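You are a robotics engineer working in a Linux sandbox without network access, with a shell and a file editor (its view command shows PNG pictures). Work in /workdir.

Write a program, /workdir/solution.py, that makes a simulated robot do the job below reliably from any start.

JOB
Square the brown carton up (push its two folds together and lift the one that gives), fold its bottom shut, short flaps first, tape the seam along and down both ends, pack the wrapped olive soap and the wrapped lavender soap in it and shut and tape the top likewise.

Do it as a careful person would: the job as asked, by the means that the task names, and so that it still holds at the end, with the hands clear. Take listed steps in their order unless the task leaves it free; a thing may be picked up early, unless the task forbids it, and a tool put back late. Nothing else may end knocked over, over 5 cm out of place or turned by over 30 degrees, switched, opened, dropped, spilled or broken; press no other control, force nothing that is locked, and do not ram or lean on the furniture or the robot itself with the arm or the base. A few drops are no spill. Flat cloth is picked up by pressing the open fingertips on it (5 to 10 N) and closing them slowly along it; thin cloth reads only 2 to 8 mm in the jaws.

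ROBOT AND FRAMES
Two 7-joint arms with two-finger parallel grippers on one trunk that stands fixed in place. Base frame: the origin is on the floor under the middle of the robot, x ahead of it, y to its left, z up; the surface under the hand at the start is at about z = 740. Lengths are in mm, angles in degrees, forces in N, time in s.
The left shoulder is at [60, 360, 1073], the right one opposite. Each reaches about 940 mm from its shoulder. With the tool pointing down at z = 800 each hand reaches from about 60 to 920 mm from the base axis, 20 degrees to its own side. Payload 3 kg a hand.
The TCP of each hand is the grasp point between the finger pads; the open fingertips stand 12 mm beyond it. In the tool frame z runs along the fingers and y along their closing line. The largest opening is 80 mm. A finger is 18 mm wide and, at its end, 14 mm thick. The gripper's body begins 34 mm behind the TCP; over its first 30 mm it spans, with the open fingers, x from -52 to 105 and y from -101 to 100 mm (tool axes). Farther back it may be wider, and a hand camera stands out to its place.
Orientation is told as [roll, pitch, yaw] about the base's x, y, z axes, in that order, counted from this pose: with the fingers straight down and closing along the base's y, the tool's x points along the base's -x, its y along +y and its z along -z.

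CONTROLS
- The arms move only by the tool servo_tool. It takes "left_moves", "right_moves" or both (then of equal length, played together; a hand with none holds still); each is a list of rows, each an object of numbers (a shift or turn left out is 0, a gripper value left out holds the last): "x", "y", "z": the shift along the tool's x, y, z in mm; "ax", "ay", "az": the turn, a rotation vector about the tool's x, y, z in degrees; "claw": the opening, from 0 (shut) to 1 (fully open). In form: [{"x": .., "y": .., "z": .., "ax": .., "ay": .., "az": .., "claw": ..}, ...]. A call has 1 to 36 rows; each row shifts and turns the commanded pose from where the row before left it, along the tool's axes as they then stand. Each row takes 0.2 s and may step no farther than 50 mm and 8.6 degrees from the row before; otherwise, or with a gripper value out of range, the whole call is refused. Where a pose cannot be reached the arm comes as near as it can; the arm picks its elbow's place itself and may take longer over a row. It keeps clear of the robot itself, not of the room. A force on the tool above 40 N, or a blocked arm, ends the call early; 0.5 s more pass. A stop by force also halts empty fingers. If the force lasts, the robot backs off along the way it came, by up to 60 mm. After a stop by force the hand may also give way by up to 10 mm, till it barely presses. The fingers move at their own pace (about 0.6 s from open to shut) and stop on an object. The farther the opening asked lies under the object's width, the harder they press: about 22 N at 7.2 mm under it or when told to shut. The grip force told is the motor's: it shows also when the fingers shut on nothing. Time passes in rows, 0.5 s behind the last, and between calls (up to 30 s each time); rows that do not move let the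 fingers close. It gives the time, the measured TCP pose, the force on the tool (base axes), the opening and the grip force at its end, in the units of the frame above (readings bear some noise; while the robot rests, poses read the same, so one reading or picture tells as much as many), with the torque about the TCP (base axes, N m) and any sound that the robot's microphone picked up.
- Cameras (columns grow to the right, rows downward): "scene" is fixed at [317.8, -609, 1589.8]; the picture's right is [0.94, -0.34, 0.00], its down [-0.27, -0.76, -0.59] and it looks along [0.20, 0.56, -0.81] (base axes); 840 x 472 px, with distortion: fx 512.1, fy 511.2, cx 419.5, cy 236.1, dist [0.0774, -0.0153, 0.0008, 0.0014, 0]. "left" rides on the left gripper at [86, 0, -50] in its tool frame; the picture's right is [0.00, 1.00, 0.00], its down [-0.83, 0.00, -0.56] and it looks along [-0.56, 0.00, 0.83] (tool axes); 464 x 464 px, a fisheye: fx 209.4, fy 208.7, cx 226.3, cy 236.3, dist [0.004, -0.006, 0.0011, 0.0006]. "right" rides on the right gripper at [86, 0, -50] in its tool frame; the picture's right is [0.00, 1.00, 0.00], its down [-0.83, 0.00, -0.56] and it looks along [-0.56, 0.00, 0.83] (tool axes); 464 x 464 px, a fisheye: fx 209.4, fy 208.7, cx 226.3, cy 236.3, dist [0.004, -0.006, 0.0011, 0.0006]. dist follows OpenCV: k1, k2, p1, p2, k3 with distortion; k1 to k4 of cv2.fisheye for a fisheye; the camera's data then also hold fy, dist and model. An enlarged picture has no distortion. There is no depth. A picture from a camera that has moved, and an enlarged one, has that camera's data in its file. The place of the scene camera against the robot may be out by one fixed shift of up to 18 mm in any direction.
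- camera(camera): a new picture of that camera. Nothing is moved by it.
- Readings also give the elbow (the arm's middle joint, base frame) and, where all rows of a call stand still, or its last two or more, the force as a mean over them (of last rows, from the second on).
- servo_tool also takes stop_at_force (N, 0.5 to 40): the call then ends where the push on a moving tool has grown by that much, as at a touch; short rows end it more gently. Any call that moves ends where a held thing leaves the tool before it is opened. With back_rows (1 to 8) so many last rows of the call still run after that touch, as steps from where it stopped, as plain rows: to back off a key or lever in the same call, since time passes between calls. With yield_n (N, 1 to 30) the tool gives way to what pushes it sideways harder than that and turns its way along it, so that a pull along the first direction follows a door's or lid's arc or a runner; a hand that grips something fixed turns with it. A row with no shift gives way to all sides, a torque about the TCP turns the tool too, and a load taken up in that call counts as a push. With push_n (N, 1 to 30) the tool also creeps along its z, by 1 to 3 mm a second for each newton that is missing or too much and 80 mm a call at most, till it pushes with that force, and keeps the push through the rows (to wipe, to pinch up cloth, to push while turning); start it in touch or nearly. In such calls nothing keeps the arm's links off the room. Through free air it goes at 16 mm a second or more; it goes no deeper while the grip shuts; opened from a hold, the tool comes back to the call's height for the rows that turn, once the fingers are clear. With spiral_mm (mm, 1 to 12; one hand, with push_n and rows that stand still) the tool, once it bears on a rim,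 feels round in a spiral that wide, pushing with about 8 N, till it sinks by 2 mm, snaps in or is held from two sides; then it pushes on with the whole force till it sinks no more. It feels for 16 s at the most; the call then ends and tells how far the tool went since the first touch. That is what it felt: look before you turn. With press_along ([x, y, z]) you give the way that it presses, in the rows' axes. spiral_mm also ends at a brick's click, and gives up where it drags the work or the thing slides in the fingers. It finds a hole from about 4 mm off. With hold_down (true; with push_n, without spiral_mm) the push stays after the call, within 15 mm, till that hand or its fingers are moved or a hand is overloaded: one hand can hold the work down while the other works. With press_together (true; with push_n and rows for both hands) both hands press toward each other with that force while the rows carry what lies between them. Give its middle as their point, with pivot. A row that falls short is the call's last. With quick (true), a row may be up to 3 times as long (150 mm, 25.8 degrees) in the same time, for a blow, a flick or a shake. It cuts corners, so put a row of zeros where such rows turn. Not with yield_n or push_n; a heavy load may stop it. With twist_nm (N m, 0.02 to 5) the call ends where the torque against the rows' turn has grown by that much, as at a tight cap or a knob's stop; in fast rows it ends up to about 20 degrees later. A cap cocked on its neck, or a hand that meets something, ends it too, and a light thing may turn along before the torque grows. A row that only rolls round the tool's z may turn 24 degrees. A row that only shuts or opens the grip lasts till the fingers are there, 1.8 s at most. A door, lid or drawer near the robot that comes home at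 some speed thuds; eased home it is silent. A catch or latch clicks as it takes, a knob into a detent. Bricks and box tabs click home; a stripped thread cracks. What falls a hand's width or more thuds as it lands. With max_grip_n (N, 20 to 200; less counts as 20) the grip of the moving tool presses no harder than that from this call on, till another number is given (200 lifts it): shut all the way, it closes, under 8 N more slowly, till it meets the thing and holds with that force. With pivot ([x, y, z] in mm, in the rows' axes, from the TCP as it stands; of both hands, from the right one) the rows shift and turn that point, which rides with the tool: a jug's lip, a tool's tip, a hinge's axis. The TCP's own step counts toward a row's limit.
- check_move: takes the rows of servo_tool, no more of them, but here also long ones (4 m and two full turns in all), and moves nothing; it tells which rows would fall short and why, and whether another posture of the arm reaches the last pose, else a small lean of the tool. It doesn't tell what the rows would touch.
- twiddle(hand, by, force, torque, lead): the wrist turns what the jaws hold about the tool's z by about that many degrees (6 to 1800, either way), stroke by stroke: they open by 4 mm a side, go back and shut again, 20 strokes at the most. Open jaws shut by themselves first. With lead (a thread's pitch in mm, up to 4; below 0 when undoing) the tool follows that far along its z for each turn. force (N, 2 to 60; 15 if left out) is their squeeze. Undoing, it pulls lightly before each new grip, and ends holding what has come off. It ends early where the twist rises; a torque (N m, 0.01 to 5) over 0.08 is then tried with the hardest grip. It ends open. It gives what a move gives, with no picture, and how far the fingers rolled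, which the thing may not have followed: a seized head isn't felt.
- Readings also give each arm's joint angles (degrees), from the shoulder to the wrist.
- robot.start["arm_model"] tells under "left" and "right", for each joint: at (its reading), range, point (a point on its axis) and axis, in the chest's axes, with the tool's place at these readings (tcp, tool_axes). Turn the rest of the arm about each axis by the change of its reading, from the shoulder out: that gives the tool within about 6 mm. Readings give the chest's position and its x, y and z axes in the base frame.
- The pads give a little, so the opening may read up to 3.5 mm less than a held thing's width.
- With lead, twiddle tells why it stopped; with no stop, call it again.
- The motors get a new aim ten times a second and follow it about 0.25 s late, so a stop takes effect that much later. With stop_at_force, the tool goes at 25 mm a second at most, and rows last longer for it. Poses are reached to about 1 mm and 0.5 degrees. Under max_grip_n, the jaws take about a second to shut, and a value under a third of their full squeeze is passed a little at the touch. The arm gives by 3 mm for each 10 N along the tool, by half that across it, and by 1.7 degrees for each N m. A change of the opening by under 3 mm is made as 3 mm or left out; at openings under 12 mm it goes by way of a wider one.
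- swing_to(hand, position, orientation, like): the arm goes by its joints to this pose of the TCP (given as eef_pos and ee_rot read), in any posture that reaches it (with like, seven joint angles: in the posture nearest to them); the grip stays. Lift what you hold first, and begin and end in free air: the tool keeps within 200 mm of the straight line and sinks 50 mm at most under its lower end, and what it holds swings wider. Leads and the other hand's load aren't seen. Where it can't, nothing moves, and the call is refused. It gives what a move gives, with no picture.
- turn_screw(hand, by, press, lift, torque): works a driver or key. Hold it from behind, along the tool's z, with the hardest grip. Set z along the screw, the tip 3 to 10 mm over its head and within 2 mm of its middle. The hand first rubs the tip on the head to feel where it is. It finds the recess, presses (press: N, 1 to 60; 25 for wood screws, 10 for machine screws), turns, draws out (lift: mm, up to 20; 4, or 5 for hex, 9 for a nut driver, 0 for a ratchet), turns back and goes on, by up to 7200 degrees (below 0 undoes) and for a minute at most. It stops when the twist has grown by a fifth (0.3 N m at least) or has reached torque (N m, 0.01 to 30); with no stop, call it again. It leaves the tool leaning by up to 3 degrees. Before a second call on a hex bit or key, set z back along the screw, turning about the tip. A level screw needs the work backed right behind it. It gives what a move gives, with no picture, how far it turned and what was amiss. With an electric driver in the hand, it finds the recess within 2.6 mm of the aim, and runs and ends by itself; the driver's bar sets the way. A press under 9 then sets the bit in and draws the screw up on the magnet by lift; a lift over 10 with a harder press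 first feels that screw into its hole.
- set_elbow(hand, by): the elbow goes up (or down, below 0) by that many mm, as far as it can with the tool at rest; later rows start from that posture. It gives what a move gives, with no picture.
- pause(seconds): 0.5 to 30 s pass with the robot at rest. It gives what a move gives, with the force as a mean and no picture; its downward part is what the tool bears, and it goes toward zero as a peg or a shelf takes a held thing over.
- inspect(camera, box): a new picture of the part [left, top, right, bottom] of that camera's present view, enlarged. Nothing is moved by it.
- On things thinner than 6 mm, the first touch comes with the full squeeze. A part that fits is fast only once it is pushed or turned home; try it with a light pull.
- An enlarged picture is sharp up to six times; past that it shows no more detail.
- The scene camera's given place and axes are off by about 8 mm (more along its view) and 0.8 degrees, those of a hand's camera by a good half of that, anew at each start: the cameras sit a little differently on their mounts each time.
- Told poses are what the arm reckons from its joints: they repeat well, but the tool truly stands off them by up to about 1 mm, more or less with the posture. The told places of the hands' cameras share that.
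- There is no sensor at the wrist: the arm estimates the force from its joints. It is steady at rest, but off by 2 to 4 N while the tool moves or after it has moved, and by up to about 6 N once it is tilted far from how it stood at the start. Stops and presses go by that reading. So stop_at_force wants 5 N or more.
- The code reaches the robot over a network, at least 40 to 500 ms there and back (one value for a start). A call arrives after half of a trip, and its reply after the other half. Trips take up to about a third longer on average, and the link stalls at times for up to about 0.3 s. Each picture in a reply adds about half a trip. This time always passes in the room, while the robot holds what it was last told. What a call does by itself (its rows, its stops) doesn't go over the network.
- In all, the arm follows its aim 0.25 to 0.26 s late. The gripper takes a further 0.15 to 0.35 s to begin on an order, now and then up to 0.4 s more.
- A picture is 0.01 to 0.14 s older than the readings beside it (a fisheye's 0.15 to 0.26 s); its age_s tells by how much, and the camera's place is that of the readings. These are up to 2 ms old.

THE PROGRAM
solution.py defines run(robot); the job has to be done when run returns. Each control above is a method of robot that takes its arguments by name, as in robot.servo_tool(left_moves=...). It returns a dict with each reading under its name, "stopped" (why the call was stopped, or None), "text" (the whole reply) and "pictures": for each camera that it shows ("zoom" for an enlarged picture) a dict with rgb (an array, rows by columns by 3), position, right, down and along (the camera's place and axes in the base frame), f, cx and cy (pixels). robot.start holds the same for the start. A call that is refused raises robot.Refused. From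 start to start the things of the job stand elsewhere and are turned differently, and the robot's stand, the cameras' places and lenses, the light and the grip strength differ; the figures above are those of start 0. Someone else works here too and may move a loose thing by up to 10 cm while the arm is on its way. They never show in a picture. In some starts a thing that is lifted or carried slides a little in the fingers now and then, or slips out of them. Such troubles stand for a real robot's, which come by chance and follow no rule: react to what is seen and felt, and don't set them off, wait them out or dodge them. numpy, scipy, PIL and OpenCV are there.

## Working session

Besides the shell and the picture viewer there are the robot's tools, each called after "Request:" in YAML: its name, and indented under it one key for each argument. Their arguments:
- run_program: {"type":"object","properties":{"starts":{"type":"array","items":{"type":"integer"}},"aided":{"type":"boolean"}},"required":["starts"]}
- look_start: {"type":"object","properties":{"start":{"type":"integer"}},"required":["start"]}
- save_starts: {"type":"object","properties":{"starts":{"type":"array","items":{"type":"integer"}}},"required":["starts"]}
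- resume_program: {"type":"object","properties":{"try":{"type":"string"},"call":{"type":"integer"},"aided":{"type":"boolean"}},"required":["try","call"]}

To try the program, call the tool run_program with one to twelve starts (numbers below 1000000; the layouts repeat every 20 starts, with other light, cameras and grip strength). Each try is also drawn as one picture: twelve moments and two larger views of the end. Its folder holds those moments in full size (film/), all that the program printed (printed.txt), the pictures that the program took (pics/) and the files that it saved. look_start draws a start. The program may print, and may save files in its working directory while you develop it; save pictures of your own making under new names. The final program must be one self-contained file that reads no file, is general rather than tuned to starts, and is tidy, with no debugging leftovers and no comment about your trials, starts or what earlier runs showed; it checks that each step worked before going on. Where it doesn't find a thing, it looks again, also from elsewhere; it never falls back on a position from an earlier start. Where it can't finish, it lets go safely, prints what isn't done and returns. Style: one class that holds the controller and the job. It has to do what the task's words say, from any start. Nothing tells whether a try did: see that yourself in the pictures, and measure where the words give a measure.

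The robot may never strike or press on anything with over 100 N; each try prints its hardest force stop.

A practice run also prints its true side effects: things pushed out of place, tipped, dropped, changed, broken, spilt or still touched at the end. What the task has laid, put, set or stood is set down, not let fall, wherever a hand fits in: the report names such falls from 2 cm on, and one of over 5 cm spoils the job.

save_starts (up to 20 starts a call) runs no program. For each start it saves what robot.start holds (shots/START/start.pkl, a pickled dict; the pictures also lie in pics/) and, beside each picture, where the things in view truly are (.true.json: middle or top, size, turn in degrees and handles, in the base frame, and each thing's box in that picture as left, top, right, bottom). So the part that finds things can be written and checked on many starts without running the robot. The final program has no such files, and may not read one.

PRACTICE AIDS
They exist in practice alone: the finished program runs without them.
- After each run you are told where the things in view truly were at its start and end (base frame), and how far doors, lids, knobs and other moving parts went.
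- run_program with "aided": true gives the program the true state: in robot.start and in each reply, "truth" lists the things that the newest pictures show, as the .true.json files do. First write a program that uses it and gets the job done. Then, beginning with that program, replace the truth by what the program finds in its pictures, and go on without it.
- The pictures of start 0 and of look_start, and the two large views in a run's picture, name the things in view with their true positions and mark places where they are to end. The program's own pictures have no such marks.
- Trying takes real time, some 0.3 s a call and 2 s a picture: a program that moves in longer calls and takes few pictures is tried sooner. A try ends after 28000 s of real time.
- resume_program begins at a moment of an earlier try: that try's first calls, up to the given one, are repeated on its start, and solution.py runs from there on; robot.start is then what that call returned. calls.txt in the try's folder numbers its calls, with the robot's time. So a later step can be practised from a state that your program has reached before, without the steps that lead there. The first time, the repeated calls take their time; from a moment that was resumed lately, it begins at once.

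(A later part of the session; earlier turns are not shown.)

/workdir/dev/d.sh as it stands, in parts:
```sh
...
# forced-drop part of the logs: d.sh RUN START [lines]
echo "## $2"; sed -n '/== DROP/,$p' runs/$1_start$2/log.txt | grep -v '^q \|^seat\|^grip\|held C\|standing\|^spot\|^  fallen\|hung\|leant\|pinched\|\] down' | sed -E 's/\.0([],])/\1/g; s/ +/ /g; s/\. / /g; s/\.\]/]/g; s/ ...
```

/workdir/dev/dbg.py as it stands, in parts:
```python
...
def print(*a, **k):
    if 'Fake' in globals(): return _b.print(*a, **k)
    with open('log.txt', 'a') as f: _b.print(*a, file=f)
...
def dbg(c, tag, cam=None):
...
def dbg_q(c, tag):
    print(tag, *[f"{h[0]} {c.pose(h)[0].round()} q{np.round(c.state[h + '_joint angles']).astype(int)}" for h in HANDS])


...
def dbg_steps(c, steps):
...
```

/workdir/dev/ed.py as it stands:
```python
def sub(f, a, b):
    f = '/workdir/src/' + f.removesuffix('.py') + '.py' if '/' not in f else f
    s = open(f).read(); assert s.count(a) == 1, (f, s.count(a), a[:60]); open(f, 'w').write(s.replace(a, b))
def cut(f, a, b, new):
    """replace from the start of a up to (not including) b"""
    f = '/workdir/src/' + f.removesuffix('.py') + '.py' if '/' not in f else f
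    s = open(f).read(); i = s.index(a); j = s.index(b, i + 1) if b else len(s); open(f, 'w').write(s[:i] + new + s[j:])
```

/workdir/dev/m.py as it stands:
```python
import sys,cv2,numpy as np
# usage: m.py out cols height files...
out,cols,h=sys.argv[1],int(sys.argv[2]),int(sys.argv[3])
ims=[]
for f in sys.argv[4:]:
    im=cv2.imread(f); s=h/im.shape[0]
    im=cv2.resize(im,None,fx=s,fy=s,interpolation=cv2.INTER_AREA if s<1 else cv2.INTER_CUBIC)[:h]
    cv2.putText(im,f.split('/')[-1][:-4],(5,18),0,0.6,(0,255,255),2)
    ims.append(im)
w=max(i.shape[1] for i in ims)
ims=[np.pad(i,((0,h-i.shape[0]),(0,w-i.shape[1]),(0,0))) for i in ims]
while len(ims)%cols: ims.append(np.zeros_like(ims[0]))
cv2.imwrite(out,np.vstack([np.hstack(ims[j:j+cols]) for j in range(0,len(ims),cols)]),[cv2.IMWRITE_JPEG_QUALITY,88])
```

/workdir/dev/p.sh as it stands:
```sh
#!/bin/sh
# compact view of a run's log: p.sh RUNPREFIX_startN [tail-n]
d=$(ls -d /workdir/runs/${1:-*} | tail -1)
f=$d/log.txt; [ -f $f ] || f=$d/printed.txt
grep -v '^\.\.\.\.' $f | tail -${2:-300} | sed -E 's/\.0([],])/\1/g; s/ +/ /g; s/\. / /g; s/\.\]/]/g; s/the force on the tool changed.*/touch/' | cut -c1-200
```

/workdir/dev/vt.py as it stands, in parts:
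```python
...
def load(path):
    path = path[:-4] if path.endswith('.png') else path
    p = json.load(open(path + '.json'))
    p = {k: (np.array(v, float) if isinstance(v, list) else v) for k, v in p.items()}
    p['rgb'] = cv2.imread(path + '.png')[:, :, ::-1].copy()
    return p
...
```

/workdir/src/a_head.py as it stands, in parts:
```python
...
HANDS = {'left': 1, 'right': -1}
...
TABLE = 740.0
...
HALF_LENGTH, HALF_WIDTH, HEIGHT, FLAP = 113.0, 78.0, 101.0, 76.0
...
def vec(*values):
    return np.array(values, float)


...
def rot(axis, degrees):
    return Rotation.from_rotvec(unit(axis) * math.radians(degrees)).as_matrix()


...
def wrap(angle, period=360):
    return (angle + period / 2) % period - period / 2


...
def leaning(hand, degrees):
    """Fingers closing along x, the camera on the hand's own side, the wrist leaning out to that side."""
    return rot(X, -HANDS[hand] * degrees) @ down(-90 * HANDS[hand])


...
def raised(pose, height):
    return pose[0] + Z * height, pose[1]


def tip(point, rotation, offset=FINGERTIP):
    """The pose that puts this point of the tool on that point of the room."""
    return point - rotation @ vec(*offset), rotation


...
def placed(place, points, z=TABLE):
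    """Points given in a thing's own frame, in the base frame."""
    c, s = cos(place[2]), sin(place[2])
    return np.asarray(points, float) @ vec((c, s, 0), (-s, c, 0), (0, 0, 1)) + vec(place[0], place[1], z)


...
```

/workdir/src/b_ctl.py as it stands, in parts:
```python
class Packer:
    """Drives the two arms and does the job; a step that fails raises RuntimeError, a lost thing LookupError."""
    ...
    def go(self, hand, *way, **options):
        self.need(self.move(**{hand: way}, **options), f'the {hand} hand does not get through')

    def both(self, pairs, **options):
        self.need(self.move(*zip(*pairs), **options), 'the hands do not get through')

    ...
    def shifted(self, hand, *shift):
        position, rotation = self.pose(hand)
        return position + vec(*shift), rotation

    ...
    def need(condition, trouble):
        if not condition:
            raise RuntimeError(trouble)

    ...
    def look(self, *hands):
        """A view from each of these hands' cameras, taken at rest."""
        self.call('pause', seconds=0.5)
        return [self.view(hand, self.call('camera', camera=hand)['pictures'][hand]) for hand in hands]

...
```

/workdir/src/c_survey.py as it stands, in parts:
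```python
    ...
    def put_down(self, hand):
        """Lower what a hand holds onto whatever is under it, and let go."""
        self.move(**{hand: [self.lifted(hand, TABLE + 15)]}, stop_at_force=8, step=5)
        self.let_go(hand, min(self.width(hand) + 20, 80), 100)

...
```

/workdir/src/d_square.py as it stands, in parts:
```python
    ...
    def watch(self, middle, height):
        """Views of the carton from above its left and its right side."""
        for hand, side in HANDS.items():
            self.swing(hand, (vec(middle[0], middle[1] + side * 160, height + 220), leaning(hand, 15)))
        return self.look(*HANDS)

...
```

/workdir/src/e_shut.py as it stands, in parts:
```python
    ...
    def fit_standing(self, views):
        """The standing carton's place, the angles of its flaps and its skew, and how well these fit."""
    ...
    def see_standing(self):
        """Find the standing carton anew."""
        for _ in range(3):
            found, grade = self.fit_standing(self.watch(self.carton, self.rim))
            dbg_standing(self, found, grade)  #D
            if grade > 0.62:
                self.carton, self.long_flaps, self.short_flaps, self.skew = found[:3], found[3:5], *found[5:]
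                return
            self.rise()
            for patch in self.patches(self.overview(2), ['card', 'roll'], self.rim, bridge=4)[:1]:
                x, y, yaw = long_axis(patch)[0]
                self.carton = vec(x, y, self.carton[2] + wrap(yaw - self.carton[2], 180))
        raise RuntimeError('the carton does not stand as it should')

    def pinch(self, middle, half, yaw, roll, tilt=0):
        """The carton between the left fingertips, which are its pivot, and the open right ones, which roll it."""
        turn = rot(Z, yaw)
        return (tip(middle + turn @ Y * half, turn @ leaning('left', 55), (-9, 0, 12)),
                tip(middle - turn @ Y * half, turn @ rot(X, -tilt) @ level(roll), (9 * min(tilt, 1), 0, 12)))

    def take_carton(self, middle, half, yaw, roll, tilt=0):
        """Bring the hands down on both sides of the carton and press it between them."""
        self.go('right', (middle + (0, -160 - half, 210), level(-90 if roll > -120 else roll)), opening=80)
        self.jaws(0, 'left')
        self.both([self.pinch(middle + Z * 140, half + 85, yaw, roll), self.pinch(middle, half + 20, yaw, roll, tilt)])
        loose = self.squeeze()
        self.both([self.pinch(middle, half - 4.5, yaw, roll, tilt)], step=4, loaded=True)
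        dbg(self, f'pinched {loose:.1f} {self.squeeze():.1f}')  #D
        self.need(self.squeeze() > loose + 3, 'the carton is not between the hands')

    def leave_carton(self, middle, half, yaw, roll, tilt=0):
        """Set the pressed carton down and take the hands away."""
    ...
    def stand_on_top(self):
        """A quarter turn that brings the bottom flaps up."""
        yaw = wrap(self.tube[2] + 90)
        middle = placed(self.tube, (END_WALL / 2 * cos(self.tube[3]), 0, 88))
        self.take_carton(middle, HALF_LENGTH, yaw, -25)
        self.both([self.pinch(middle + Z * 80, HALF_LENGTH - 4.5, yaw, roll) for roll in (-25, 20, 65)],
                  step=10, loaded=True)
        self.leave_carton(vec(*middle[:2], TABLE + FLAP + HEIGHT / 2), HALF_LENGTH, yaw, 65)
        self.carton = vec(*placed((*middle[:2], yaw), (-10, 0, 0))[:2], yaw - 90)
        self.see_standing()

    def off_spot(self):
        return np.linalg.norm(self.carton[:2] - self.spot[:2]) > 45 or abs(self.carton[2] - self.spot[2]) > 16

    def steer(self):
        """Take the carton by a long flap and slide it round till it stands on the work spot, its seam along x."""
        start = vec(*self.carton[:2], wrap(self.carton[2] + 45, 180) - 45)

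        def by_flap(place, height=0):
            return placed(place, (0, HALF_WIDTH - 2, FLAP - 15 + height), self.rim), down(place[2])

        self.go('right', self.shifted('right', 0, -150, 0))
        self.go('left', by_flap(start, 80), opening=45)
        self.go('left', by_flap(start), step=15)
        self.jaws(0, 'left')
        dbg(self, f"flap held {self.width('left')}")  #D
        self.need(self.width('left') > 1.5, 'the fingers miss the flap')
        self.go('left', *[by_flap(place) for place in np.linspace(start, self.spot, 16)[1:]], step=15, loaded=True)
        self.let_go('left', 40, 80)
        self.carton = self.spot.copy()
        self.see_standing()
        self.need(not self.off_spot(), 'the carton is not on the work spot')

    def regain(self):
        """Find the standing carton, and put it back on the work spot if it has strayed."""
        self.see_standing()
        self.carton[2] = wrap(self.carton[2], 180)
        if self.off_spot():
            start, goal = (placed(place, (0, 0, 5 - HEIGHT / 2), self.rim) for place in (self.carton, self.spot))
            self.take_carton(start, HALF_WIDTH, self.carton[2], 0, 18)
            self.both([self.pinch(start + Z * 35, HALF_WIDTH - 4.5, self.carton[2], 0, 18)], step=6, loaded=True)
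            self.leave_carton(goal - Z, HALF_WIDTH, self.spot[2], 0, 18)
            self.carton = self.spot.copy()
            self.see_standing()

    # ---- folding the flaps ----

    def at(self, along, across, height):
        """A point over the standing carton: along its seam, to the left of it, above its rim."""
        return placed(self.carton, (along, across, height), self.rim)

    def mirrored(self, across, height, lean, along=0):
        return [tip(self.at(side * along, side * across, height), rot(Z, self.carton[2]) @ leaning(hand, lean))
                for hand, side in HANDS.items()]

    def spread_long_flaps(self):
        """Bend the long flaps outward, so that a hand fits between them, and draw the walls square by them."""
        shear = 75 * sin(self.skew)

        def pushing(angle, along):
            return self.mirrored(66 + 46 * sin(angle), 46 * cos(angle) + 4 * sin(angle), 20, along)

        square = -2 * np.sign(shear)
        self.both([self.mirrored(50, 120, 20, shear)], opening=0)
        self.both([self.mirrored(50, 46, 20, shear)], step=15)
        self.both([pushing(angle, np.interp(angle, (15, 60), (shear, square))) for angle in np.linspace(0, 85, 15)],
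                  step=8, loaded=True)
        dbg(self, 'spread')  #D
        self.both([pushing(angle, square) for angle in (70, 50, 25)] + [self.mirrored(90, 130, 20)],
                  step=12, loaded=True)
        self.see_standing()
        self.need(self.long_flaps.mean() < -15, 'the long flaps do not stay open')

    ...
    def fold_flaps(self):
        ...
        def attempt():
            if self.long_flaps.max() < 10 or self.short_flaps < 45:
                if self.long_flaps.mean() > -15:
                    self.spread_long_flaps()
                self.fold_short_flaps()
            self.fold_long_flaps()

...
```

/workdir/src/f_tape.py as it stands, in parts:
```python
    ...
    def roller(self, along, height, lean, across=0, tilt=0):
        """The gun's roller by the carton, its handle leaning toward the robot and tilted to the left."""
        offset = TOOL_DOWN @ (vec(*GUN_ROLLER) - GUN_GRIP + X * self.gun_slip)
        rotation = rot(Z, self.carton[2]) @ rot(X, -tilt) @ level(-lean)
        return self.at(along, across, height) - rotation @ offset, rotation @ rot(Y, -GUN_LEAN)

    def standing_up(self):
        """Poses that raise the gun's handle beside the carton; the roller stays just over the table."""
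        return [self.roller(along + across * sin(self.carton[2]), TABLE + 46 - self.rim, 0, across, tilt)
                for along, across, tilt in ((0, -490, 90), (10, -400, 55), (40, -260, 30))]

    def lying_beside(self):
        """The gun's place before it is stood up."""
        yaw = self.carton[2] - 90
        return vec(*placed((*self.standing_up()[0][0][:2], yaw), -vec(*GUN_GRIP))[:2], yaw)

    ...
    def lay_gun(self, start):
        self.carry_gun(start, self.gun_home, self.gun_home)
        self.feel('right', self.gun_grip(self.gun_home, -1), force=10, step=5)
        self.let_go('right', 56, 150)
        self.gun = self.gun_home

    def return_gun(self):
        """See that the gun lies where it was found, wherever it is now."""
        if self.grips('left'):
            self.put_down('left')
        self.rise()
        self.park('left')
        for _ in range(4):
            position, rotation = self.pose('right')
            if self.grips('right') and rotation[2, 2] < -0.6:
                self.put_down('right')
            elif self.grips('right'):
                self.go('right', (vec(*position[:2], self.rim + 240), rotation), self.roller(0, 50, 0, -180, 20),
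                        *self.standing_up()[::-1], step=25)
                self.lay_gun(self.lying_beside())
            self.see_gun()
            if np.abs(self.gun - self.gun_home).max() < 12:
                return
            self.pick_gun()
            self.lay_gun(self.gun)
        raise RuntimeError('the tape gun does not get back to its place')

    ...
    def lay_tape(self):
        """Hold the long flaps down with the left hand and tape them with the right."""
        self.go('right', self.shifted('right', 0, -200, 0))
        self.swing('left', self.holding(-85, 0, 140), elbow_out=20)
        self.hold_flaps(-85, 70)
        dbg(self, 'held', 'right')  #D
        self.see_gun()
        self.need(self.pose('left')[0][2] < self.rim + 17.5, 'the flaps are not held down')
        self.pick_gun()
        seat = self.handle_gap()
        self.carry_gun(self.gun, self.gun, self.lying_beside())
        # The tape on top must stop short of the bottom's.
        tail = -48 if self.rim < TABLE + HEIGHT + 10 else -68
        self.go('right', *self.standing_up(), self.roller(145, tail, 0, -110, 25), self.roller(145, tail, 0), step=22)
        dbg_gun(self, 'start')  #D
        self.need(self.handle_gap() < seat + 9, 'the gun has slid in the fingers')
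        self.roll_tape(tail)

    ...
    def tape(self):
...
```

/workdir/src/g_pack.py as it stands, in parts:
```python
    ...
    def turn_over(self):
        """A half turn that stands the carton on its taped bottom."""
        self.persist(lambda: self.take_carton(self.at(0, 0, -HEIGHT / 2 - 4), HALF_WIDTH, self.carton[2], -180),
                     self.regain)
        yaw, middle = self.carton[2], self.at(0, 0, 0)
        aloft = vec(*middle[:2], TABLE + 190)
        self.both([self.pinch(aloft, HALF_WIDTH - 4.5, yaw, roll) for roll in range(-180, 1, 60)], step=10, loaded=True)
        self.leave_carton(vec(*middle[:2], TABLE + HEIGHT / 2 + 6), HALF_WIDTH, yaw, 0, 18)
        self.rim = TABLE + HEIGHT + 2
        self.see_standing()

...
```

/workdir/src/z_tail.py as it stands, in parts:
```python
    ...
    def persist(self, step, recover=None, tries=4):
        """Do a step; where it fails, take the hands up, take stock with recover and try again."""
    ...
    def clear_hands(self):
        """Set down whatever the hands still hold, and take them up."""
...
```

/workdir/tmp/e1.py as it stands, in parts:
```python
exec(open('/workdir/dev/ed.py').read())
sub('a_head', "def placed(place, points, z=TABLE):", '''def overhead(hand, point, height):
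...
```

View /workdir/tmp/a.jpg

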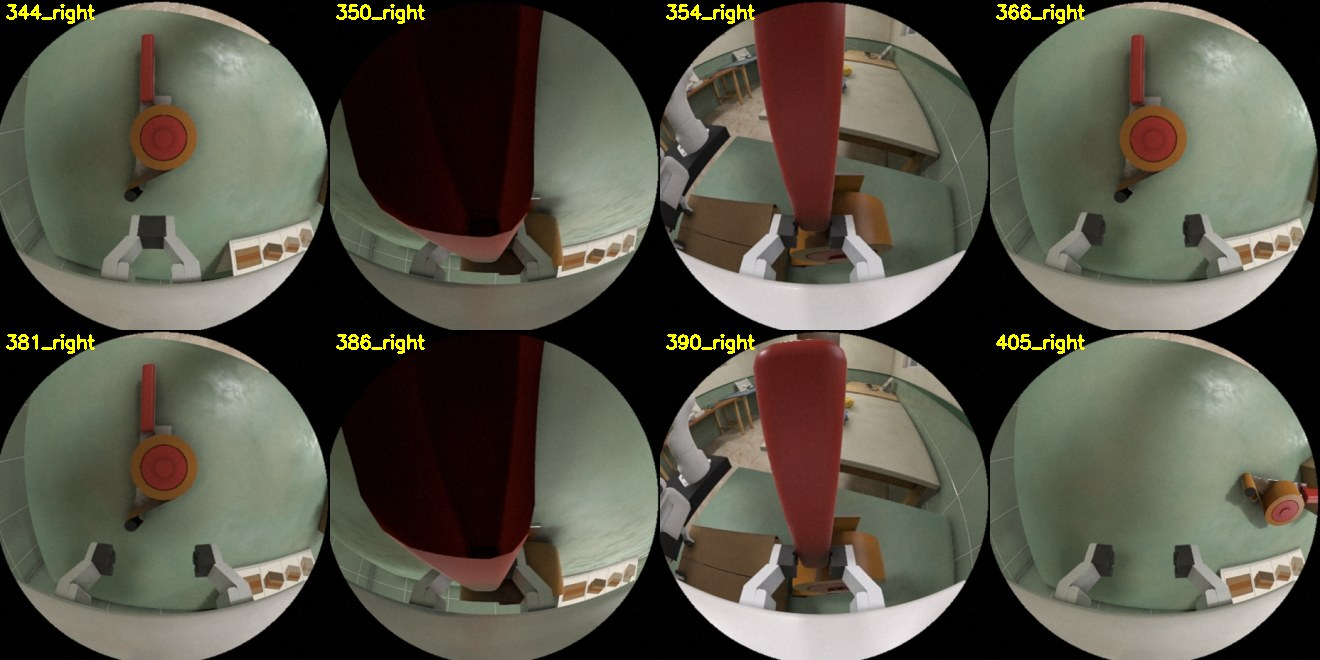

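```bash
cd /workdir && sed -n '/^28[1-3] /p;/^29[0-2] /p' runs/071_start94/q.txt | cut -c1-170; sed -n '/^45[0-9] /p' runs/071_start87/q.txt | cut -c1-170; grep -h "out of reach" runs/06[3-9]*/log.txt runs/07*/log.txt | sed -E 's/ +/ /g; s/approached as far as the arm can//' | cut -c1-170 | tail -22; grep -h -B1 -A0 "== 5" runs/06[56]*/log.txt runs/071*/log.txt | grep -v "^--" | grep -c .; for f in runs/06[56]*/log.txt runs/071*/log.txt; do grep -B2 "== 5" $f | grep standing | sed -E 's/ +/ /g; s/.*standing//' | cut -c1-22; done | tr '\n' ' '
```

```text
282 servo 557.0 l [339, 367, 984] [-78, -64, 49, 174, 79, 104, -138] 0 r [502, 62, 982] [34, 18, -2, 114, 60, 63, -124] 0
283 servo 558.4 l [340, 368, 1060] [-78, -69, 37, 168, 70, 112, -130] 0 r [504, 61, 1059] [34, 12, -3, 112, 56, 68, -116] 0
290 servo 570.3 l [419, 374, 1063] [-9, -32, 0, 151, 16, 64, -107] 0 r [420, -24, 1008] [35, 2, -13, 150, 110, 80, -64] 80
291 servo 573.7 l [344, 371, 952] [-63, -40, 36, 174, 75, 81, -144] 0 r [498, 56, 942] [33, 34, -10, 111, 90, 96, 28] 80
292 servo 575.3 l [345, 371, 1060] [-62, -56, 25, 168, 64, 96, -128] 0 r [497, 56, 1061] [33, 21, -11, 114, 88, 95, 39] 80
451 servo 985.3 l [478, 142, 1063] [24, -15, 0, 139, 18, 52, -77] 80 r [478, -256, 1008] [4, 8, -20, 142, 78, 100, -61] 80
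452 servo 987.4 l [478, 142, 1063] [24, -15, 0, 139, 18, 52, -77] 0 r [478, -256, 1008] [4, 8, -20, 142, 78, 100, -61] 80
453 servo 994.2 l [567, 50, 797] [18, 51, 1, 88, 42, 83, -146] 0 r [386, -84, 792] [-63, 84, 51, 156, 154, 57, -77] 80
454 servo 996.4 l [552, 40, 797] [19, 49, 2, 91, 43, 80, -146] 0 r [402, -71, 793] [-60, 85, 53, 153, 157, 57, -78] 80
455 servo 998.5 l [552, 40, 831] [18, 45, 2, 93, 42, 82, -145] 0 r [402, -71, 827] [-63, 83, 58, 157, 162, 56, -80] 80
456 servo 1005.0 l [550, 193, 830] [7, 25, -1, 130, 80, 56, -150] 0 r [553, 6, 826] [-30, 99, 75, 83, 163, -34, -91] 80
457 servo 1007.4 l [550, 192, 1014] [7, 1, -3, 134, 67, 62, -127] 0 r [552, 6, 1001] [-34, 81, 85, 93, 164, -34, -71] 80
 >> 374 right hand out of reach, : row 1 (row 1: the arm is stretched; short by 27.0 mm and 6.0 degrees)
 >> 183 right hand out of reach, : row 3 (row 3: the arm is stretched; short by 16.0 mm and 4.0 degrees)
 >> 184 right hand out of reach, : row 1 (row 1: the arm is stretched; short by 25.0 mm and 5.0 degrees)
 >> 214 right hand out of reach, : row 3 (row 3: the arm is stretched; short by 14.0 mm and 3.0 degrees)
 >> 215 right hand out of reach, : row 1 (row 1: the arm is stretched; short by 27.0 mm and 6.0 degrees)
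 >> 245 right hand out of reach, : row 3 (row 3: the arm is stretched; short by 14.0 mm and 3.0 degrees)
 >> 246 right hand out of reach, : row 1 (row 1: the arm is stretched; short by 28.0 mm and 6.0 degrees)
 >> 375 left hand out of reach, : row 19 (row 19: the arm is stretched; short by 10.0 mm and 2.0 degrees)
 >> 376 left hand out of reach, : row 4 (row 4: the arm is stretched; short by 11.0 mm and 0.0 degrees)
 >> 377 left hand out of reach, : row 2 (row 2: the arm is stretched; short by 12.0 mm and 0.0 degrees)
 >> 378 left hand out of reach, : row 2 (row 2: the arm is stretched; short by 25.0 mm and 0.0 degrees)
 >> 413 left hand out of reach, : row 19 (row 19: the arm is stretched; short by 6.0 mm and 1.0 degrees)
 >> 414 left hand out of reach, : row 5 (row 5: the arm is stretched; short by 32.0 mm and 1.0 degrees)
 >> 415 left hand out of reach, : row 2 (row 2: the arm is stretched; short by 12.0 mm and 0.0 degrees)
 >> 416 left hand out of reach, : row 2 (row 2: the arm is stretched; short by 11.0 mm and 0.0 degrees)
 >> 451 left hand out of reach, : row 19 (row 19: the arm is stretched; short by 8.0 mm and 2.0 degrees)
 >> 452 left hand out of reach, : row 5 (row 5: the arm is stretched; short by 32.0 mm and 1.0 degrees)
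 >> 202 right hand out of reach, : row 18 (row 18: the arm would meet the other arm; short by 7.0 mm and 1.0 degrees)
 >> 456 right hand out of reach, : row 29 (row 29: joint 2, 5, 6 at its end (1 is at the shoulder); short by 3.0 mm and 1.0 degrees)
 >> 457 right hand out of reach, : row 8 (row 8: joint 5, 6 at its end (1 is at the shoulder); short by 11.0 mm and 0.0 degrees)
 >> 282 left hand out of reach, : row 7 (row 7: joint 4 at its end (1 is at the shoulder); short by 5.0 mm and 2.0 degrees)
 >> 291 left hand out of reach, : row 13 (row 13: joint 4 at its end (1 is at the shoulder); short by 6.0 mm and 2.0 degrees)
68
 [563.4 111.7 8.3 87.7  [553.8 109.9 11.8 80.  [541. 112.6 12.9 81.4  [553.8 111.2 9.4 76.1  [559.2 108.5 8.2 72.7  [547.3 105.7 15.2 88.  [585.7 112.2 8.1 77.7  [542.8 109.2 12.5 79.  [543. 108.4 16.1 89.5  [547.7 111.2 12.8 79.  [557. 110.2 12.7 79.6  [552.5 89.2 15.6 80.6  [561.3 107.8 8. 85.7   [426.8 196.9 19.6 77.  [495.7 140.8 16.2 85.  [547.1 109.8 11.6 74.  [551.2 111.7 12.3 90.  [544. 108.9 12.3 86.1  [572.7 107.9 8.1 85.8  [553.1 105.9 8.3 79.9  [541.3 119.9 13.8 87.  [560. 109.8 9.3 86.7   [536.5 114. 10. 75.5   [538.5 105.1 11.8 71.  [572.6 108.5 8.1 69.3  [545.6 106.8 16.9 79.  [544.9 110.9 13.5 73.  [537. 107.1 11.3 69.8  [426.5 215.5 20.1 71.  [509.2 130.7 17.2 74.  [537.6 104.4 13.5 75.  [547.8 107.9 12.7 75.  [545.5 111.2 12. 74.6  [455. 193.4 22.6 75.5 
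```

```bash
cd /workdir && for a in 94:66 94:87 99:65 84:65; do s=${a%:*}; n=${a#*:}; echo "## $a"; grep -B3 -A2 -E "(STOP|>>) $n " runs/071_start$s/log.txt | sed -E 's/ +/ /g; s/\(the readings.*measured one//' | cut -c1-150; sed -n "/^$((n-1)) /,/^$((n+1)) /p" runs/071_start$s/q.txt | head -3| cut -c1-150; done; for f in runs/06[56]*/log.txt runs/071*/log.txt; do grep -A1 "flap held" $f | grep standing | sed -E 's/ +/ /g; s/.*standing//' | cut -c1-18; grep "^spot \[" $f | cut -c6-22 | tr -d '\n'; done | tr '\n' ' ' | sed 's/\.[0-9]*//g; s/  */ /g' | cut -c1-1100
```

```text
## 94:66
flat [455.9 118.5 267.6]
[64|106s] squeezed 9.0 FL [ 1. 19. 3.] FR [ 1. -18. 6.]
[65|107s] squeezed 13.7 FL [ 0. 31. 4.] FR [ -1. -29. 8.]
 STOP 66 stopped in row 2 (left hand): the force on the tool passed its limit at 40 N  FL [-0. 0. 1.] FR [ 1. -0. 1.]
 STOP 77 stopped in row 12 (right hand): the force on the tool changed by as much as FL [-2. -2. 3.] FR [3. 3. 4.]
[77|132s] limit FL [-2. -2. 3.] FR [3. 3. 4.]
65 servo 106.8 l [464, 313, 754] [-3, 23, 9, 152, 5, 6, -93] 80 r [448, -74, 756] [38, 30, 0, 130, -22, 33, -29] 80
66 servo 107.8 l [464, 313, 754] [-3, 23, 8, 152, 5, 6, -92] 80 r [448, -74, 757] [38, 29, 0, 130, -22, 33, -29] 80
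67 servo 109.3 l [464, 312, 753] [-5, 23, 10, 152, 5, 6, -93] 80 r [449, -74, 763] [37, 29, 1, 130, -22, 34, -30] 80
## 94:87
[77|132s] limit FL [-2. -2. 3.] FR [3. 3. 4.]
tube [461.7 178.6 267.4 81.3] 0.95 None None
== 3 squaring the carton up call 84
 STOP 87 stopped in row 15 (left hand): the force on the tool passed its limit at 40 N  FL [-1. -1. 1.] FR [-1. -1. -2.]
[89|159s] pinched 0.4 10.9 FL [-2. 12. -0.] FR [ -3. -10. 5.]
[91|166s] down FL [-2. 9. 6.] FR [ -3. -12. 6.]
86 servo 150.5 l [459, 323, 1110] [0, -28, -1, 141, 16, 67, -97] 0 r [461, -106, 1038] [24, -1, -16, 148, 97, 86, -58] 80
87 servo 154.3 l [467, 317, 830] [4, 19, -16, 141, 67, 67, -159] 8 r [454, 21, 830] [34, 37, -9, 133, 120, 89, -13] 80
88 servo 157.1 l [468, 316, 828] [4, 19, -16, 141, 67, 66, -159] 0 r [454, 22, 829] [34, 37, -8, 132, 120, 89, -13] 80
## 99:65
route [338.6 -81.6 267.9] [470. 105. 270.]
[64|98s] pressed FL [-3. 2. 10.] FR [-2. -2. 10.]
q l [342. 78. 761.] q[ 34 21 7 153 -20 7 -31] r [ 338. -133. 765.] q[ 28 17 5 159 -26 4 -30]
 STOP 65 stopped in row 2 (right hand): the force on the tool passed its limit at 40 N  FL [-1. 1. 1.] FR [ 0. -0. 0.]
[67|109s] slid FL [2. 1. 8.] FR [-4. -4. 9.]
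q l [466. 265. 760.] q[ 0 22 8 150 -22 8 -60] r [468. 55. 765.] q[ 30 37 14 118 -19 27 -33]
64 servo 97.8 l [342, 78, 761] [34, 21, 7, 153, -20, 7, -31] 0 r [338, -133, 765] [28, 17, 5, 159, -26, 4, -30] 0
65 servo 98.8 l [344, 81, 761] [33, 21, 7, 153, -20, 7, -32] 0 r [342, -128, 765] [27, 18, 6, 158, -25, 5, -31] 0
66 servo 106.5 l [452, 237, 761] [4, 22, 9, 151, -22, 8, -57] 0 r [448, 27, 765] [29, 33, 14, 125, -19, 23, -31] 0
## 84:65
route [ 666.1 -314.9 264. ] [560. 35. 270.]
[64|100s] pressed FL [-5. 2. 9.] FR [-2. -1. 10.]
q l [ 674. -155. 761.] q[ 46 67 -10 63 13 39 -59] r [ 664. -365. 765.] q[ 13 39 -13 113 16 30 -98]
 >> 65 the left forearm leant on something, up to 9 N
[66|109s] slid FL [ 5. 1. 10.] FR [-6. -2. 8.]
q l [554. 193. 760.] q[ 29 31 -8 131 14 19 -78] r [562. -14. 765.] q[ 42 39 -7 112 10 30 -65]
64 servo 99.5 l [674, -155, 761] [46, 67, -10, 63, 13, 39, -59] 0 r [664, -365, 765] [13, 39, -13, 113, 16, 30, -98] 0
65 servo 107.3 l [577, 164, 760] [30, 34, -8, 124, 12, 22, -80] 0 r [568, -43, 765] [41, 38, -9, 114, 12, 29, -62] 0
66 servo 109.3 l [554, 193, 760] [29, 31, -8, 131, 14, 19, -78] 0 r [562, -14, 765] [42, 39, -7, 112, 10, 30, -65] 0
 [549 112 7 [560 110 7] [552 111 6 [570 110 7] [544 107 6 1 [560 110 7] [554 110 6 [570 110 7] [540 107 4 [560 110 7] [542 110 7 [560 110 7] [584 110 5 [600 110 7] [540 109 6 [560 110 7] [542 109 6 [560 110 7] [543 109 6 1 [560 110 7] [556 109 6 [570 110 7] [542 109 6 [560 110 7] [538 108 6 - [560 110 7] [430 196 12 [450 200 12] [497 130 9 [520 130 9 [542 109 6 [560 110 7] [547 110 6 [560 110 7] [542 108 6 [560 110 7] [448 176 11 [470 180 12] [551 109 5 [570 110 7] [553 109 5 - [570 110 7] [540 109 6 [560 110 7] [558 110 5 [570 110 7] [542 111 6 0 [560 110 7] [537 106 6 [560 110 7] [553 109 5 [570 110 7] [542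 108 6 [560 110 7] [544 111 7 1 [560 110 7] [531 109 7 3 [550 110 7 [428 195 11 [450 200 12] [501 130 9 [520 130 9 [537 108 5 [560 110 7] [544 110 7 1 [560 110 7] [544 109 6 [560 110 7] [453 180 11 [470 180 12] 
```

```bash
cd /workdir && grep -l "leant on" runs/*/log.txt | while read f; do n=$(grep -m1 "leant on" $f | awk '{print $2}'); echo $f $(grep -m1 "leant on" $f | cut -c1-80); sed -n "/^$((n-1)) /,/^$n /p" ${f%log.txt}q.txt | head -2 | cut -c1-140; done 2>/dev/null | tail -12; python3 - <<'E'
import pickle,numpy as np
from scipy.spatial.transform import Rotation as R
np.set_printoptions(precision=0,suppress=True,linewidth=200)
s=pickle.load(open('/workdir/shots/0/start.pkl','rb')); M=s['arm_model']
print(M['left'].keys() if isinstance(M['left'],dict) else type(M['left']))
def fk(h,q):
    J=M[h]['joints']; P=[np.array(j['point'],float) for j in J]+[np.array(M[h]['tcp'],float)]; A=[np.array(j['axis'],float) for j in J]
    for i,j in enumerate(J):
        r=R.from_rotvec(A[i]*np.radians(q[i]-j['at']))
        for k in range(i+1,8):
            P[k]=P[i]+r.apply(P[k]-P[i])
            if k<7: A[k]=r.apply(A[k])
    return np.array(P)+(0,0,1073)
for l,r in (([46,67,-10,63,13,39,-59],[13,39,-13,113,16,30,-98]),([30,34,-8,124,12,22,-80],[41,38,-9,114,12,29,-62])):
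    print(fk('left',l)[3:].tolist().__repr__()[:0],fk('left',l)[3:],fk('right',r)[3:],sep='\n')
E
```

```text
runs/064_start13/log.txt >> 307 the left forearm leant on something, up to 8 N
306 servo 561.6 l [832, 104, 822] [1, 61, 22, 73, 3, 28, -96] 70 r [450, -380, 1100] [-3, -29, 1, 144, 0, 66, -3] 80
307 servo 564.7 l [847, 79, 772] [5, 72, 21, 59, 2, 30, -95] 70 r [449, -380, 1100] [-3, -29, 1, 143, 0, 66, -3] 80
runs/064_start9/log.txt >> 338 the left wrist leant on something, up to 5 N
337 servo 638.3 l [569, -187, 882] [14, 47, 37, 101, 10, 11, -58] 34 r [450, -380, 1100] [-3, -29, 0, 143, 0, 66, -3] 79
338 servo 643.3 l [569, -187, 786] [15, 59, 35, 97, 7, 5, -61] 34 r [450, -380, 1100] [-3, -29, 0, 143, 0, 66, -3] 79
runs/066_start71/log.txt >> 412 the left forearm leant on something, up to 5 N
411 servo 916.1 l [637, 113, 858] [26, 33, -4, 103, 8, 52, 22] 58 r [290, 78, 959] [53, -2, 2, 156, 147, 56, -35] 23
412 servo 923.0 l [637, 113, 858] [26, 33, -4, 103, 8, 52, 22] 58 r [571, -201, 791] [63, 37, -40, 126, 14, 31, 101] 22
runs/071_start84/log.txt >> 65 the left forearm leant on something, up to 9 N
64 servo 99.5 l [674, -155, 761] [46, 67, -10, 63, 13, 39, -59] 0 r [664, -365, 765] [13, 39, -13, 113, 16, 30, -98] 0
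65 servo 107.3 l [577, 164, 760] [30, 34, -8, 124, 12, 22, -80] 0 r [568, -43, 765] [41, 38, -9, 114, 12, 29, -62] 0
dict_keys(['at', 'range', 'point', 'axis', 'slides', 'tcp', 'tool_axes'])Traceback (most recent call last):
  File "<stdin>", line 15, in <module>
  File "<stdin>", line 7, in fk
KeyError: 'joints'
```

```bash
cd /workdir && cat > dev/fk.py <<'E'
import pickle,numpy as np
from scipy.spatial.transform import Rotation as R
np.set_printoptions(precision=0,suppress=True,linewidth=200)
M=pickle.load(open('/workdir/shots/0/start.pkl','rb'))['arm_model']
def fk(h,q):
    m=M[h]; P=[np.array(p,float) for p in m['point']]+[np.array(m['tcp'],float)]; A=[np.array(a,float) for a in m['axis']]
    for i in range(7):
        r=R.from_rotvec(A[i]*np.radians(q[i]-m['at'][i]))
        for k in range(i+1,8):
            P[k]=P[i]+r.apply(P[k]-P[i])
            if k<7: A[k]=r.apply(A[k])
    return np.array(P)+(0,0,1073)
E
python3 - <<'E'
exec(open('/workdir/dev/fk.py').read())
for l,r in (([46,67,-10,63,13,39,-59],[13,39,-13,113,16,30,-98]),([30,34,-8,124,12,22,-80],[41,38,-9,114,12,29,-62]),([26,33,-4,103,8,52,22],[53,-2,2,156,147,56,-35]),([26,33,-4,103,8,52,22],[63,37,-40,126,14,31,101])):
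    print(*fk('left',l)[3:],'|',*fk('right',r)[3:])
E
python3 dev/m.py tmp/a.jpg 2 380 runs/071_start84/film/0[23]_*.png
```

```text
[ 294.  138. 1122.] [572. -74. 942.] [572. -74. 942.] [ 662. -135.  856.] [ 678. -148.  758.] | [ 319. -319. 1268.] [ 578. -349.  974.] [ 578. -349.  974.] [ 663. -366.  867.] [ 663. -367.  767.]
[ 277.  248. 1289.] [491. 183. 966.] [491. 183. 966.] [578. 164. 860.] [579. 163. 760.] | [ 264. -200. 1272.] [491. -82. 974.] [491. -82. 974.] [572. -47. 867.] [571. -46. 767.]
[ 279.  259. 1293.] [ 584.  141. 1075.] [ 584.  141. 1075.] [651. 114. 957.] [636. 112. 858.] | [ 101. -301. 1392.] [ 240. -103. 1083.] [ 240. -103. 1083.] [273. -19. 978.] [286.  79. 958.]
[ 279.  259. 1293.] [ 584.  141. 1075.] [ 584.  141. 1075.] [651. 114. 957.] [636. 112. 858.] | [ 216. -170. 1287.] [ 479. -164.  995.] [ 479. -164.  995.] [ 567. -172.  889.] [ 571. -200.  793.]
```

View /workdir/tmp/a.jpg

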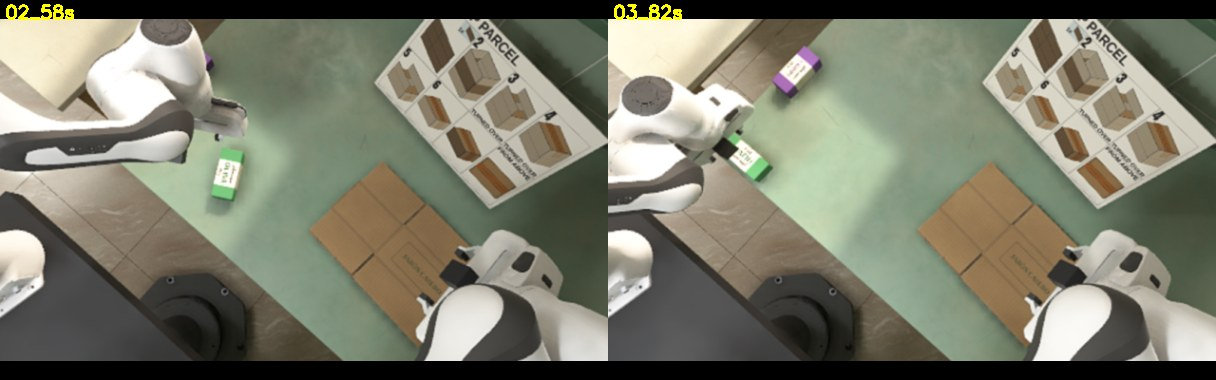

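```bash
cd /workdir && cp -r src tmp/src_071 && python3 - <<'E'
exec(open('/workdir/dev/ed.py').read())
f='src/e_shut.py'
sub(f,'''        """Find the standing carton anew."""
        for _ in range(3):
            found, grade = self.fit_standing(self.watch(self.carton, self.rim))
''','''        """Find the standing carton anew: flaps that lean in show from the sides, those that lean out from above.

        The left hand ends over the carton, the right one out of the way.
        """
        for _ in range(3):
            views = self.watch(self.carton, self.rim)
            self.both([[(self.at(0, 0, 250) - aside * Y, leaning(hand, 0)) for hand, aside in zip(HANDS, (35, 360))]])
            found, grade = self.fit_standing(views + self.look('left'))
''')
sub(f,'''    def pinch(self, middle, half, yaw, roll, tilt=0):''','''    def pinch(self, middle, half, yaw, roll, tilt=0):''')
sub(f,'''    def take_carton(self, middle, half, yaw, roll, tilt=0):''','''    def take_carton(self, middle, half, yaw, roll):''')
sub(f,"self.pinch(middle, half + 20, yaw, roll, tilt)])\n        loose","self.pinch(middle, half + 20, yaw, roll)])\n        loose")
sub(f,"self.both([self.pinch(middle, half - 4.5, yaw, roll, tilt)], step=4, loaded=True)","self.both([self.pinch(middle, half - 4.5, yaw, roll)], step=4, loaded=True)")
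sub(f,"> 45 or abs(self.carton[2] - self.spot[2]) > 16","> 35 or abs(self.carton[2] - self.spot[2]) > 11")
sub(f,"        self.go('right', self.shifted('right', 0, -150, 0))\n","")
cut(f,"    def regain(self):","    # ---- folding the flaps ----",'''    def regain(self):
        """Find the standing carton; if it has strayed, take it between the open fingertips and slide it back."""
        self.see_standing()
        self.carton[2] = wrap(self.carton[2], 180)
        if self.off_spot():
            approach = (165, 120, 15), (145, -15, 42), (100, -45, 55)
            self.both([self.mirrored(*stage) for stage in approach], step=25, opening=80)
            way = [self.mirrored(HALF_WIDTH + 1, -45, 55)]
            for place in np.linspace(self.carton, self.spot, 9)[1:]:
                self.carton = place
                way.append(self.mirrored(HALF_WIDTH + 1, -45, 55))
            self.both(way[:1], step=4, loaded=True)
            dbg(self, 'flanked'); dbg_q(self, 'q')  #D
            self.both(way[1:], step=8, loaded=True)
            dbg(self, 'back'); dbg_q(self, 'q')  #D
            self.both([self.mirrored(*stage) for stage in approach[::-1]], step=15, loaded=True)
            self.see_standing()

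''')
sub(f,"self.need(self.long_flaps.mean() < -15, 'the long flaps do not stay open')","self.need(self.long_flaps.max() < -22, 'the long flaps do not stay open')")
sub(f,"                if self.long_flaps.mean() > -15:","                if self.long_flaps.max() > -22:")
f='src/f_tape.py'
sub(f,"        self.go('right', self.shifted('right', 0, -200, 0))\n","")
sub(f,'''                self.go('right', (vec(*position[:2], self.rim + 240), rotation), self.roller(0, 50, 0, -180, 20),
                        *self.standing_up()[::-1], step=25)
                self.lay_gun(self.lying_beside())
''','''                self.gun = self.lying_beside()
                self.go('right', (vec(*position[:2], self.rim + 290), rotation), self.roller(20, 100, 0, -220, 20),
                        *[raised(pose, 30) for pose in self.standing_up()[::-1]], step=25)
                self.put_down('right')
''')
f='src/g_pack.py'
sub(f,"        self.go('right', self.shifted('right', 0, -200, 0))\n","")
sub(f,'''        """A half turn that stands the carton on its taped bottom."""''','''        """A half turn that stands the carton on its taped bottom, and on the work spot again."""''')
sub(f,'''        yaw, middle = self.carton[2], self.at(0, 0, 0)
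        aloft = vec(*middle[:2], TABLE + 190)
''','''        aloft, yaw = vec(*self.carton[:2], TABLE + 190), self.carton[2]
''')
sub(f,'''        self.leave_carton(vec(*middle[:2], TABLE + HEIGHT / 2 + 6), HALF_WIDTH, yaw, 0, 18)
        self.rim = TABLE + HEIGHT + 2
''','''        self.leave_carton(vec(*self.spot[:2], TABLE + HEIGHT / 2 + 6), HALF_WIDTH, self.spot[2], 0, 18)
        self.carton, self.rim = self.spot.copy(), TABLE + HEIGHT + 2
''')
sub(f,'''            self.see_standing()
            floor +=''','''            self.persist(self.regain)
            floor +=''')
E
cat dev/ed.py; cat > tmp/x_regain.py <<'E'

def run(robot):
    c = Packer(robot); dbg_steps(c, [])
    c.carton = vec(477, -18, -53.5); c.gun = c.gun_home
    c.regain(); c.tape(); c.clear_hands()
E
python3 dev/b.py from=071_start94:7
```

```text
def sub(f, a, b):
    f = '/workdir/src/' + f.removesuffix('.py') + '.py' if '/' not in f else f
    s = open(f).read(); assert s.count(a) == 1, (f, s.count(a), a[:60]); open(f, 'w').write(s.replace(a, b))
def cut(f, a, b, new):
    """replace from the start of a up to (not including) b"""
    f = '/workdir/src/' + f.removesuffix('.py') + '.py' if '/' not in f else f
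    s = open(f).read(); i = s.index(a); j = s.index(b, i + 1) if b else len(s); open(f, 'w').write(s[:i] + new + s[j:])
resume 071_start94 call 272
```

Request:
resume_program:
  try: "071_start94"
  call: 272

```text
start 94: the program ran to its end; ended at 580 s after 24 calls; force stops 2, the hardest at 40 N; side effects: none; picture: runs/072_start94/film.png
truly, at the start (base frame, mm): brown carton middle [490.0, -112.0, 742.0], turned -99.0 degrees; wrapped olive soap middle [357.0, 185.0, 760.0], turned 167.0 degrees; brown carton inside top [446.0, -105.0, 818.0], turned -99.0 degrees; wrapped lavender soap middle [477.0, 142.0, 760.0], turned -80.0 degrees; brown carton back wall middle [466.0, -260.0, 751.0], turned to 178.0 degrees (shut 90.0, open 0.0); brown carton back top flap middle [554.0, -275.0, 751.0], turned to 0.0 degrees (shut 90.0, open 0.0); brown carton left wall middle [495.0, -78.0, 748.0], turned to 2.0 degrees (shut 90.0, open 0.0); brown carton front top flap middle [577.0, -127.0, 742.0], turned to 0.0 degrees (shut 90.0, open 0.0); brown carton back bottom flap middle [378.0, -246.0, 751.0], turned to 0.0 degrees (shut 90.0, open 0.0); brown carton left top flap middle [579.0, -91.0, 748.0], turned to 0.0 degrees (shut 90.0, open 0.0); brown carton front bottom flap middle [402.0, -98.0, 742.0], turned to 0.0 degrees (shut 90.0, open 0.0); brown carton left bottom flap middle [412.0, -64.0, 748.0], turned to 0.0 degrees (shut 90.0, open 0.0); leaflet middle [746.0, -70.0, 873.0], turned -100.0 degrees; red tape gun middle [489.0, -536.0, 769.0], turned 10.0 degrees
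truly, at the end (base frame, mm): brown carton middle [458.0, 150.0, 792.0], turned -152.0 degrees; wrapped olive soap middle [431.0, 211.0, 766.0], turned 109.0 degrees; wrapped lavender soap middle [418.0, 213.0, 805.0], turned -62.0 degrees; brown carton back top flap middle [369.0, 304.0, 873.0], turned to -39.3 degrees (shut 90.0, open 0.0); brown carton front top flap middle [470.0, 128.0, 872.0], turned to -39.5 degrees (shut 90.0, open 0.0); brown carton back wall middle [380.0, 282.0, 792.0], turned to 92.6 degrees (shut 90.0, open 0.0); brown carton right top flap middle [354.0, 183.0, 840.0], turned to 88.5 degrees (shut 90.0, open 0.0); brown carton left top flap middle [485.0, 249.0, 842.0], turned to 85.5 degrees (shut 90.0, open 0.0); brown carton right wall middle [321.0, 164.0, 792.0], turned to 87.4 degrees (shut 90.0, open 0.0); brown carton left wall middle [518.0, 269.0, 792.0], turned to 87.4 degrees (shut 90.0, open 0.0); brown carton back bottom flap middle [398.0, 249.0, 742.0], turned to 90.1 degrees (shut 90.0, open 0.0); brown carton front bottom flap middle [440.0, 184.0, 742.0], turned to 90.2 degrees (shut 90.0, open 0.0); brown carton right bottom flap middle [354.0, 183.0, 746.0], turned to 89.9 degrees (shut 90.0, open 0.0); brown carton left bottom flap middle [485.0, 249.0, 746.0], turned to 89.8 degrees (shut 90.0, open 0.0); leaflet middle [746.0, -70.0, 873.0], turned -100.0 degrees
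truly, parts that move: brown carton back wall turns from 90 (shut) to 0 (open) degrees: 178 at the start, 45.1 to 178 on the way, 92.6 at the end; brown carton back top flap turns from 90 (shut) to 0 (open) degrees: 0 at the start, -83.4 to 1.9 on the way, -39.3 at the end; brown carton left wall turns from 90 (shut) to 0 (open) degrees: 2 at the start, 2 to 134.9 on the way, 87.4 at the end; brown carton front top flap turns from 90 (shut) to 0 (open) degrees: 0 at the start, -81.5 to 2.8 on the way, -39.5 at the end; brown carton back bottom flap turns from 90 (shut) to 0 (open) degrees: 0 at the start, -83.3 to 90.3 on the way, 90.1 at the end; brown carton left top flap turns from 90 (shut) to 0 (open) degrees: 0 at the start, -1.5 to 164.3 on the way, 85.5 at the end; brown carton front bottom flap turns from 90 (shut) to 0 (open) degrees: 0 at the start, -81.5 to 90.3 on the way, 90.2 at the end; brown carton left bottom flap turns from 90 (shut) to 0 (open) degrees: 0 at the start, 0 to 167.4 on the way, 89.8 at the end
FAILED the hands do not get through
```

```bash
cd /workdir; sh dev/p.sh 072_start94; cut -c1-150 runs/072_start94/q.txt | tail -8
```

```text
q l [582 304 906] q[ -6 14 11 126 4 49 -59] r [257 125 906] q[ 50 9 18 138 -20 27 -34]
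[274|542s] stroked FL [-2 -3 5] FR [3 2 6]
[275|544s] creased FL [-5 -4 0] FR [ 5 3 -1]
[284] standing [419.8 214.8 28.7 -41.4 -41.1 90 -0.8] 0.84 
 >> 285 left hand out of reach, approached as far as the arm can: row 10 (row 10: joint 4 at its end (1 is at the shoulder); short by 30.0 mm and 0.0 degrees)
Trying again, as the hands do not get through.
[294] standing [419.3 214.7 28.6 -40.7 -39.3 90 -1 ] 0.84 
 >> 295 left hand out of reach, approached as far as the arm can: row 13 (row 13: joint 4 at its end (1 is at the shoulder); short by 5.0 mm and 1.0 degrees)
FAILED the hands do not get through ['fold_flaps', 'persist', 'regain', 'both', 'need']
q l [341 358 935] q[ -73 -94 71 174 90 109 -124] r [496 71 929] q[ 45 20 -5 116 37 45 -104]
Stopping, as the hands do not get through Not done: folding the top shut, taping the top.
282 servo 554.6 l [420, 180, 1094] [-2, -30, 25, 142, 14, 66, -75] 80 r [420, -145, 1093] [36, -24, -4, 140, -2, 64, -58] 80
285 servo 559.8 l [337, 369, 982] [-96, -86, 62, 174, 90, 132, -141] 0 r [504, 63, 952] [41, 22, -9, 113, 64, 63, -127] 0
286 servo 561.5 l [337, 368, 1060] [-98, -84, 45, 167, 77, 134, -136] 0 r [504, 63, 1060] [41, 12, -11, 111, 58, 69, -116] 0
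287 swing 564.8 l [420, 375, 1063] [-9, -32, 0, 151, 16, 64, -107] 0 r [504, 62, 1060] [41, 12, -11, 111, 58, 69, -116] 0
288 swing 567.1 l [420, 375, 1063] [-9, -32, 0, 151, 16, 64, -107] 0 r [419, 56, 1063] [52, -4, -5, 128, 14, 46, -52] 0
292 servo 570.9 l [420, 179, 1092] [-2, -29, 26, 142, 13, 66, -75] 0 r [420, -145, 1092] [41, -24, -10, 140, -4, 64, -56] 0
295 servo 577.1 l [341, 358, 935] [-73, -94, 71, 174, 90, 109, -124] 80 r [496, 71, 929] [45, 20, -5, 116, 37, 45, -104] 80
296 servo 579.6 l [342, 359, 1059] [-75, -84, 44, 163, 64, 108, -120] 80 r [497, 71, 1060] [45, 10, -7, 110, 29, 59, -95] 80
```

```bash
cd /workdir && python3 - <<'E'
exec(open('/workdir/dev/ed.py').read())
f='src/e_shut.py'
cut(f,"    def regain(self):","    # ---- folding the flaps ----",'''    def regain(self):
        """Find the standing carton; if it has strayed, take it between the open fingertips and slide it back."""
        def flanking(place, across=HALF_WIDTH + 1, height=-45, lean=55):
            return [tip(placed(place, (45, side * across, height), self.rim), rot(Z, place[2]) @ leaning(hand, lean))
                    for hand, side in HANDS.items()]

        self.see_standing()
        self.carton[2] = wrap(self.carton[2], 180)
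        if self.off_spot():
            approach = (155, 110, 10), (145, -15, 40), (100, -45, 55)
            self.both([flanking(self.carton, *stage) for stage in approach], step=25, opening=80)
            self.both([flanking(self.carton)], step=4, loaded=True)
            dbg(self, 'flanked'); dbg_q(self, 'q')  #D
            self.both([flanking(place) for place in np.linspace(self.carton, self.spot, 9)[1:]], step=8, loaded=True)
            dbg(self, 'back'); dbg_q(self, 'q')  #D
            self.carton = self.spot.copy()
            self.both([flanking(self.spot, *stage) for stage in approach[::-1]], step=15, loaded=True)
            self.see_standing()

''')
sub('src/g_pack.py',"            self.persist(self.regain)\n","            self.see_standing()\n")
E
python3 dev/b.py from=071_start94:7
```

```text
resume 071_start94 call 272
```

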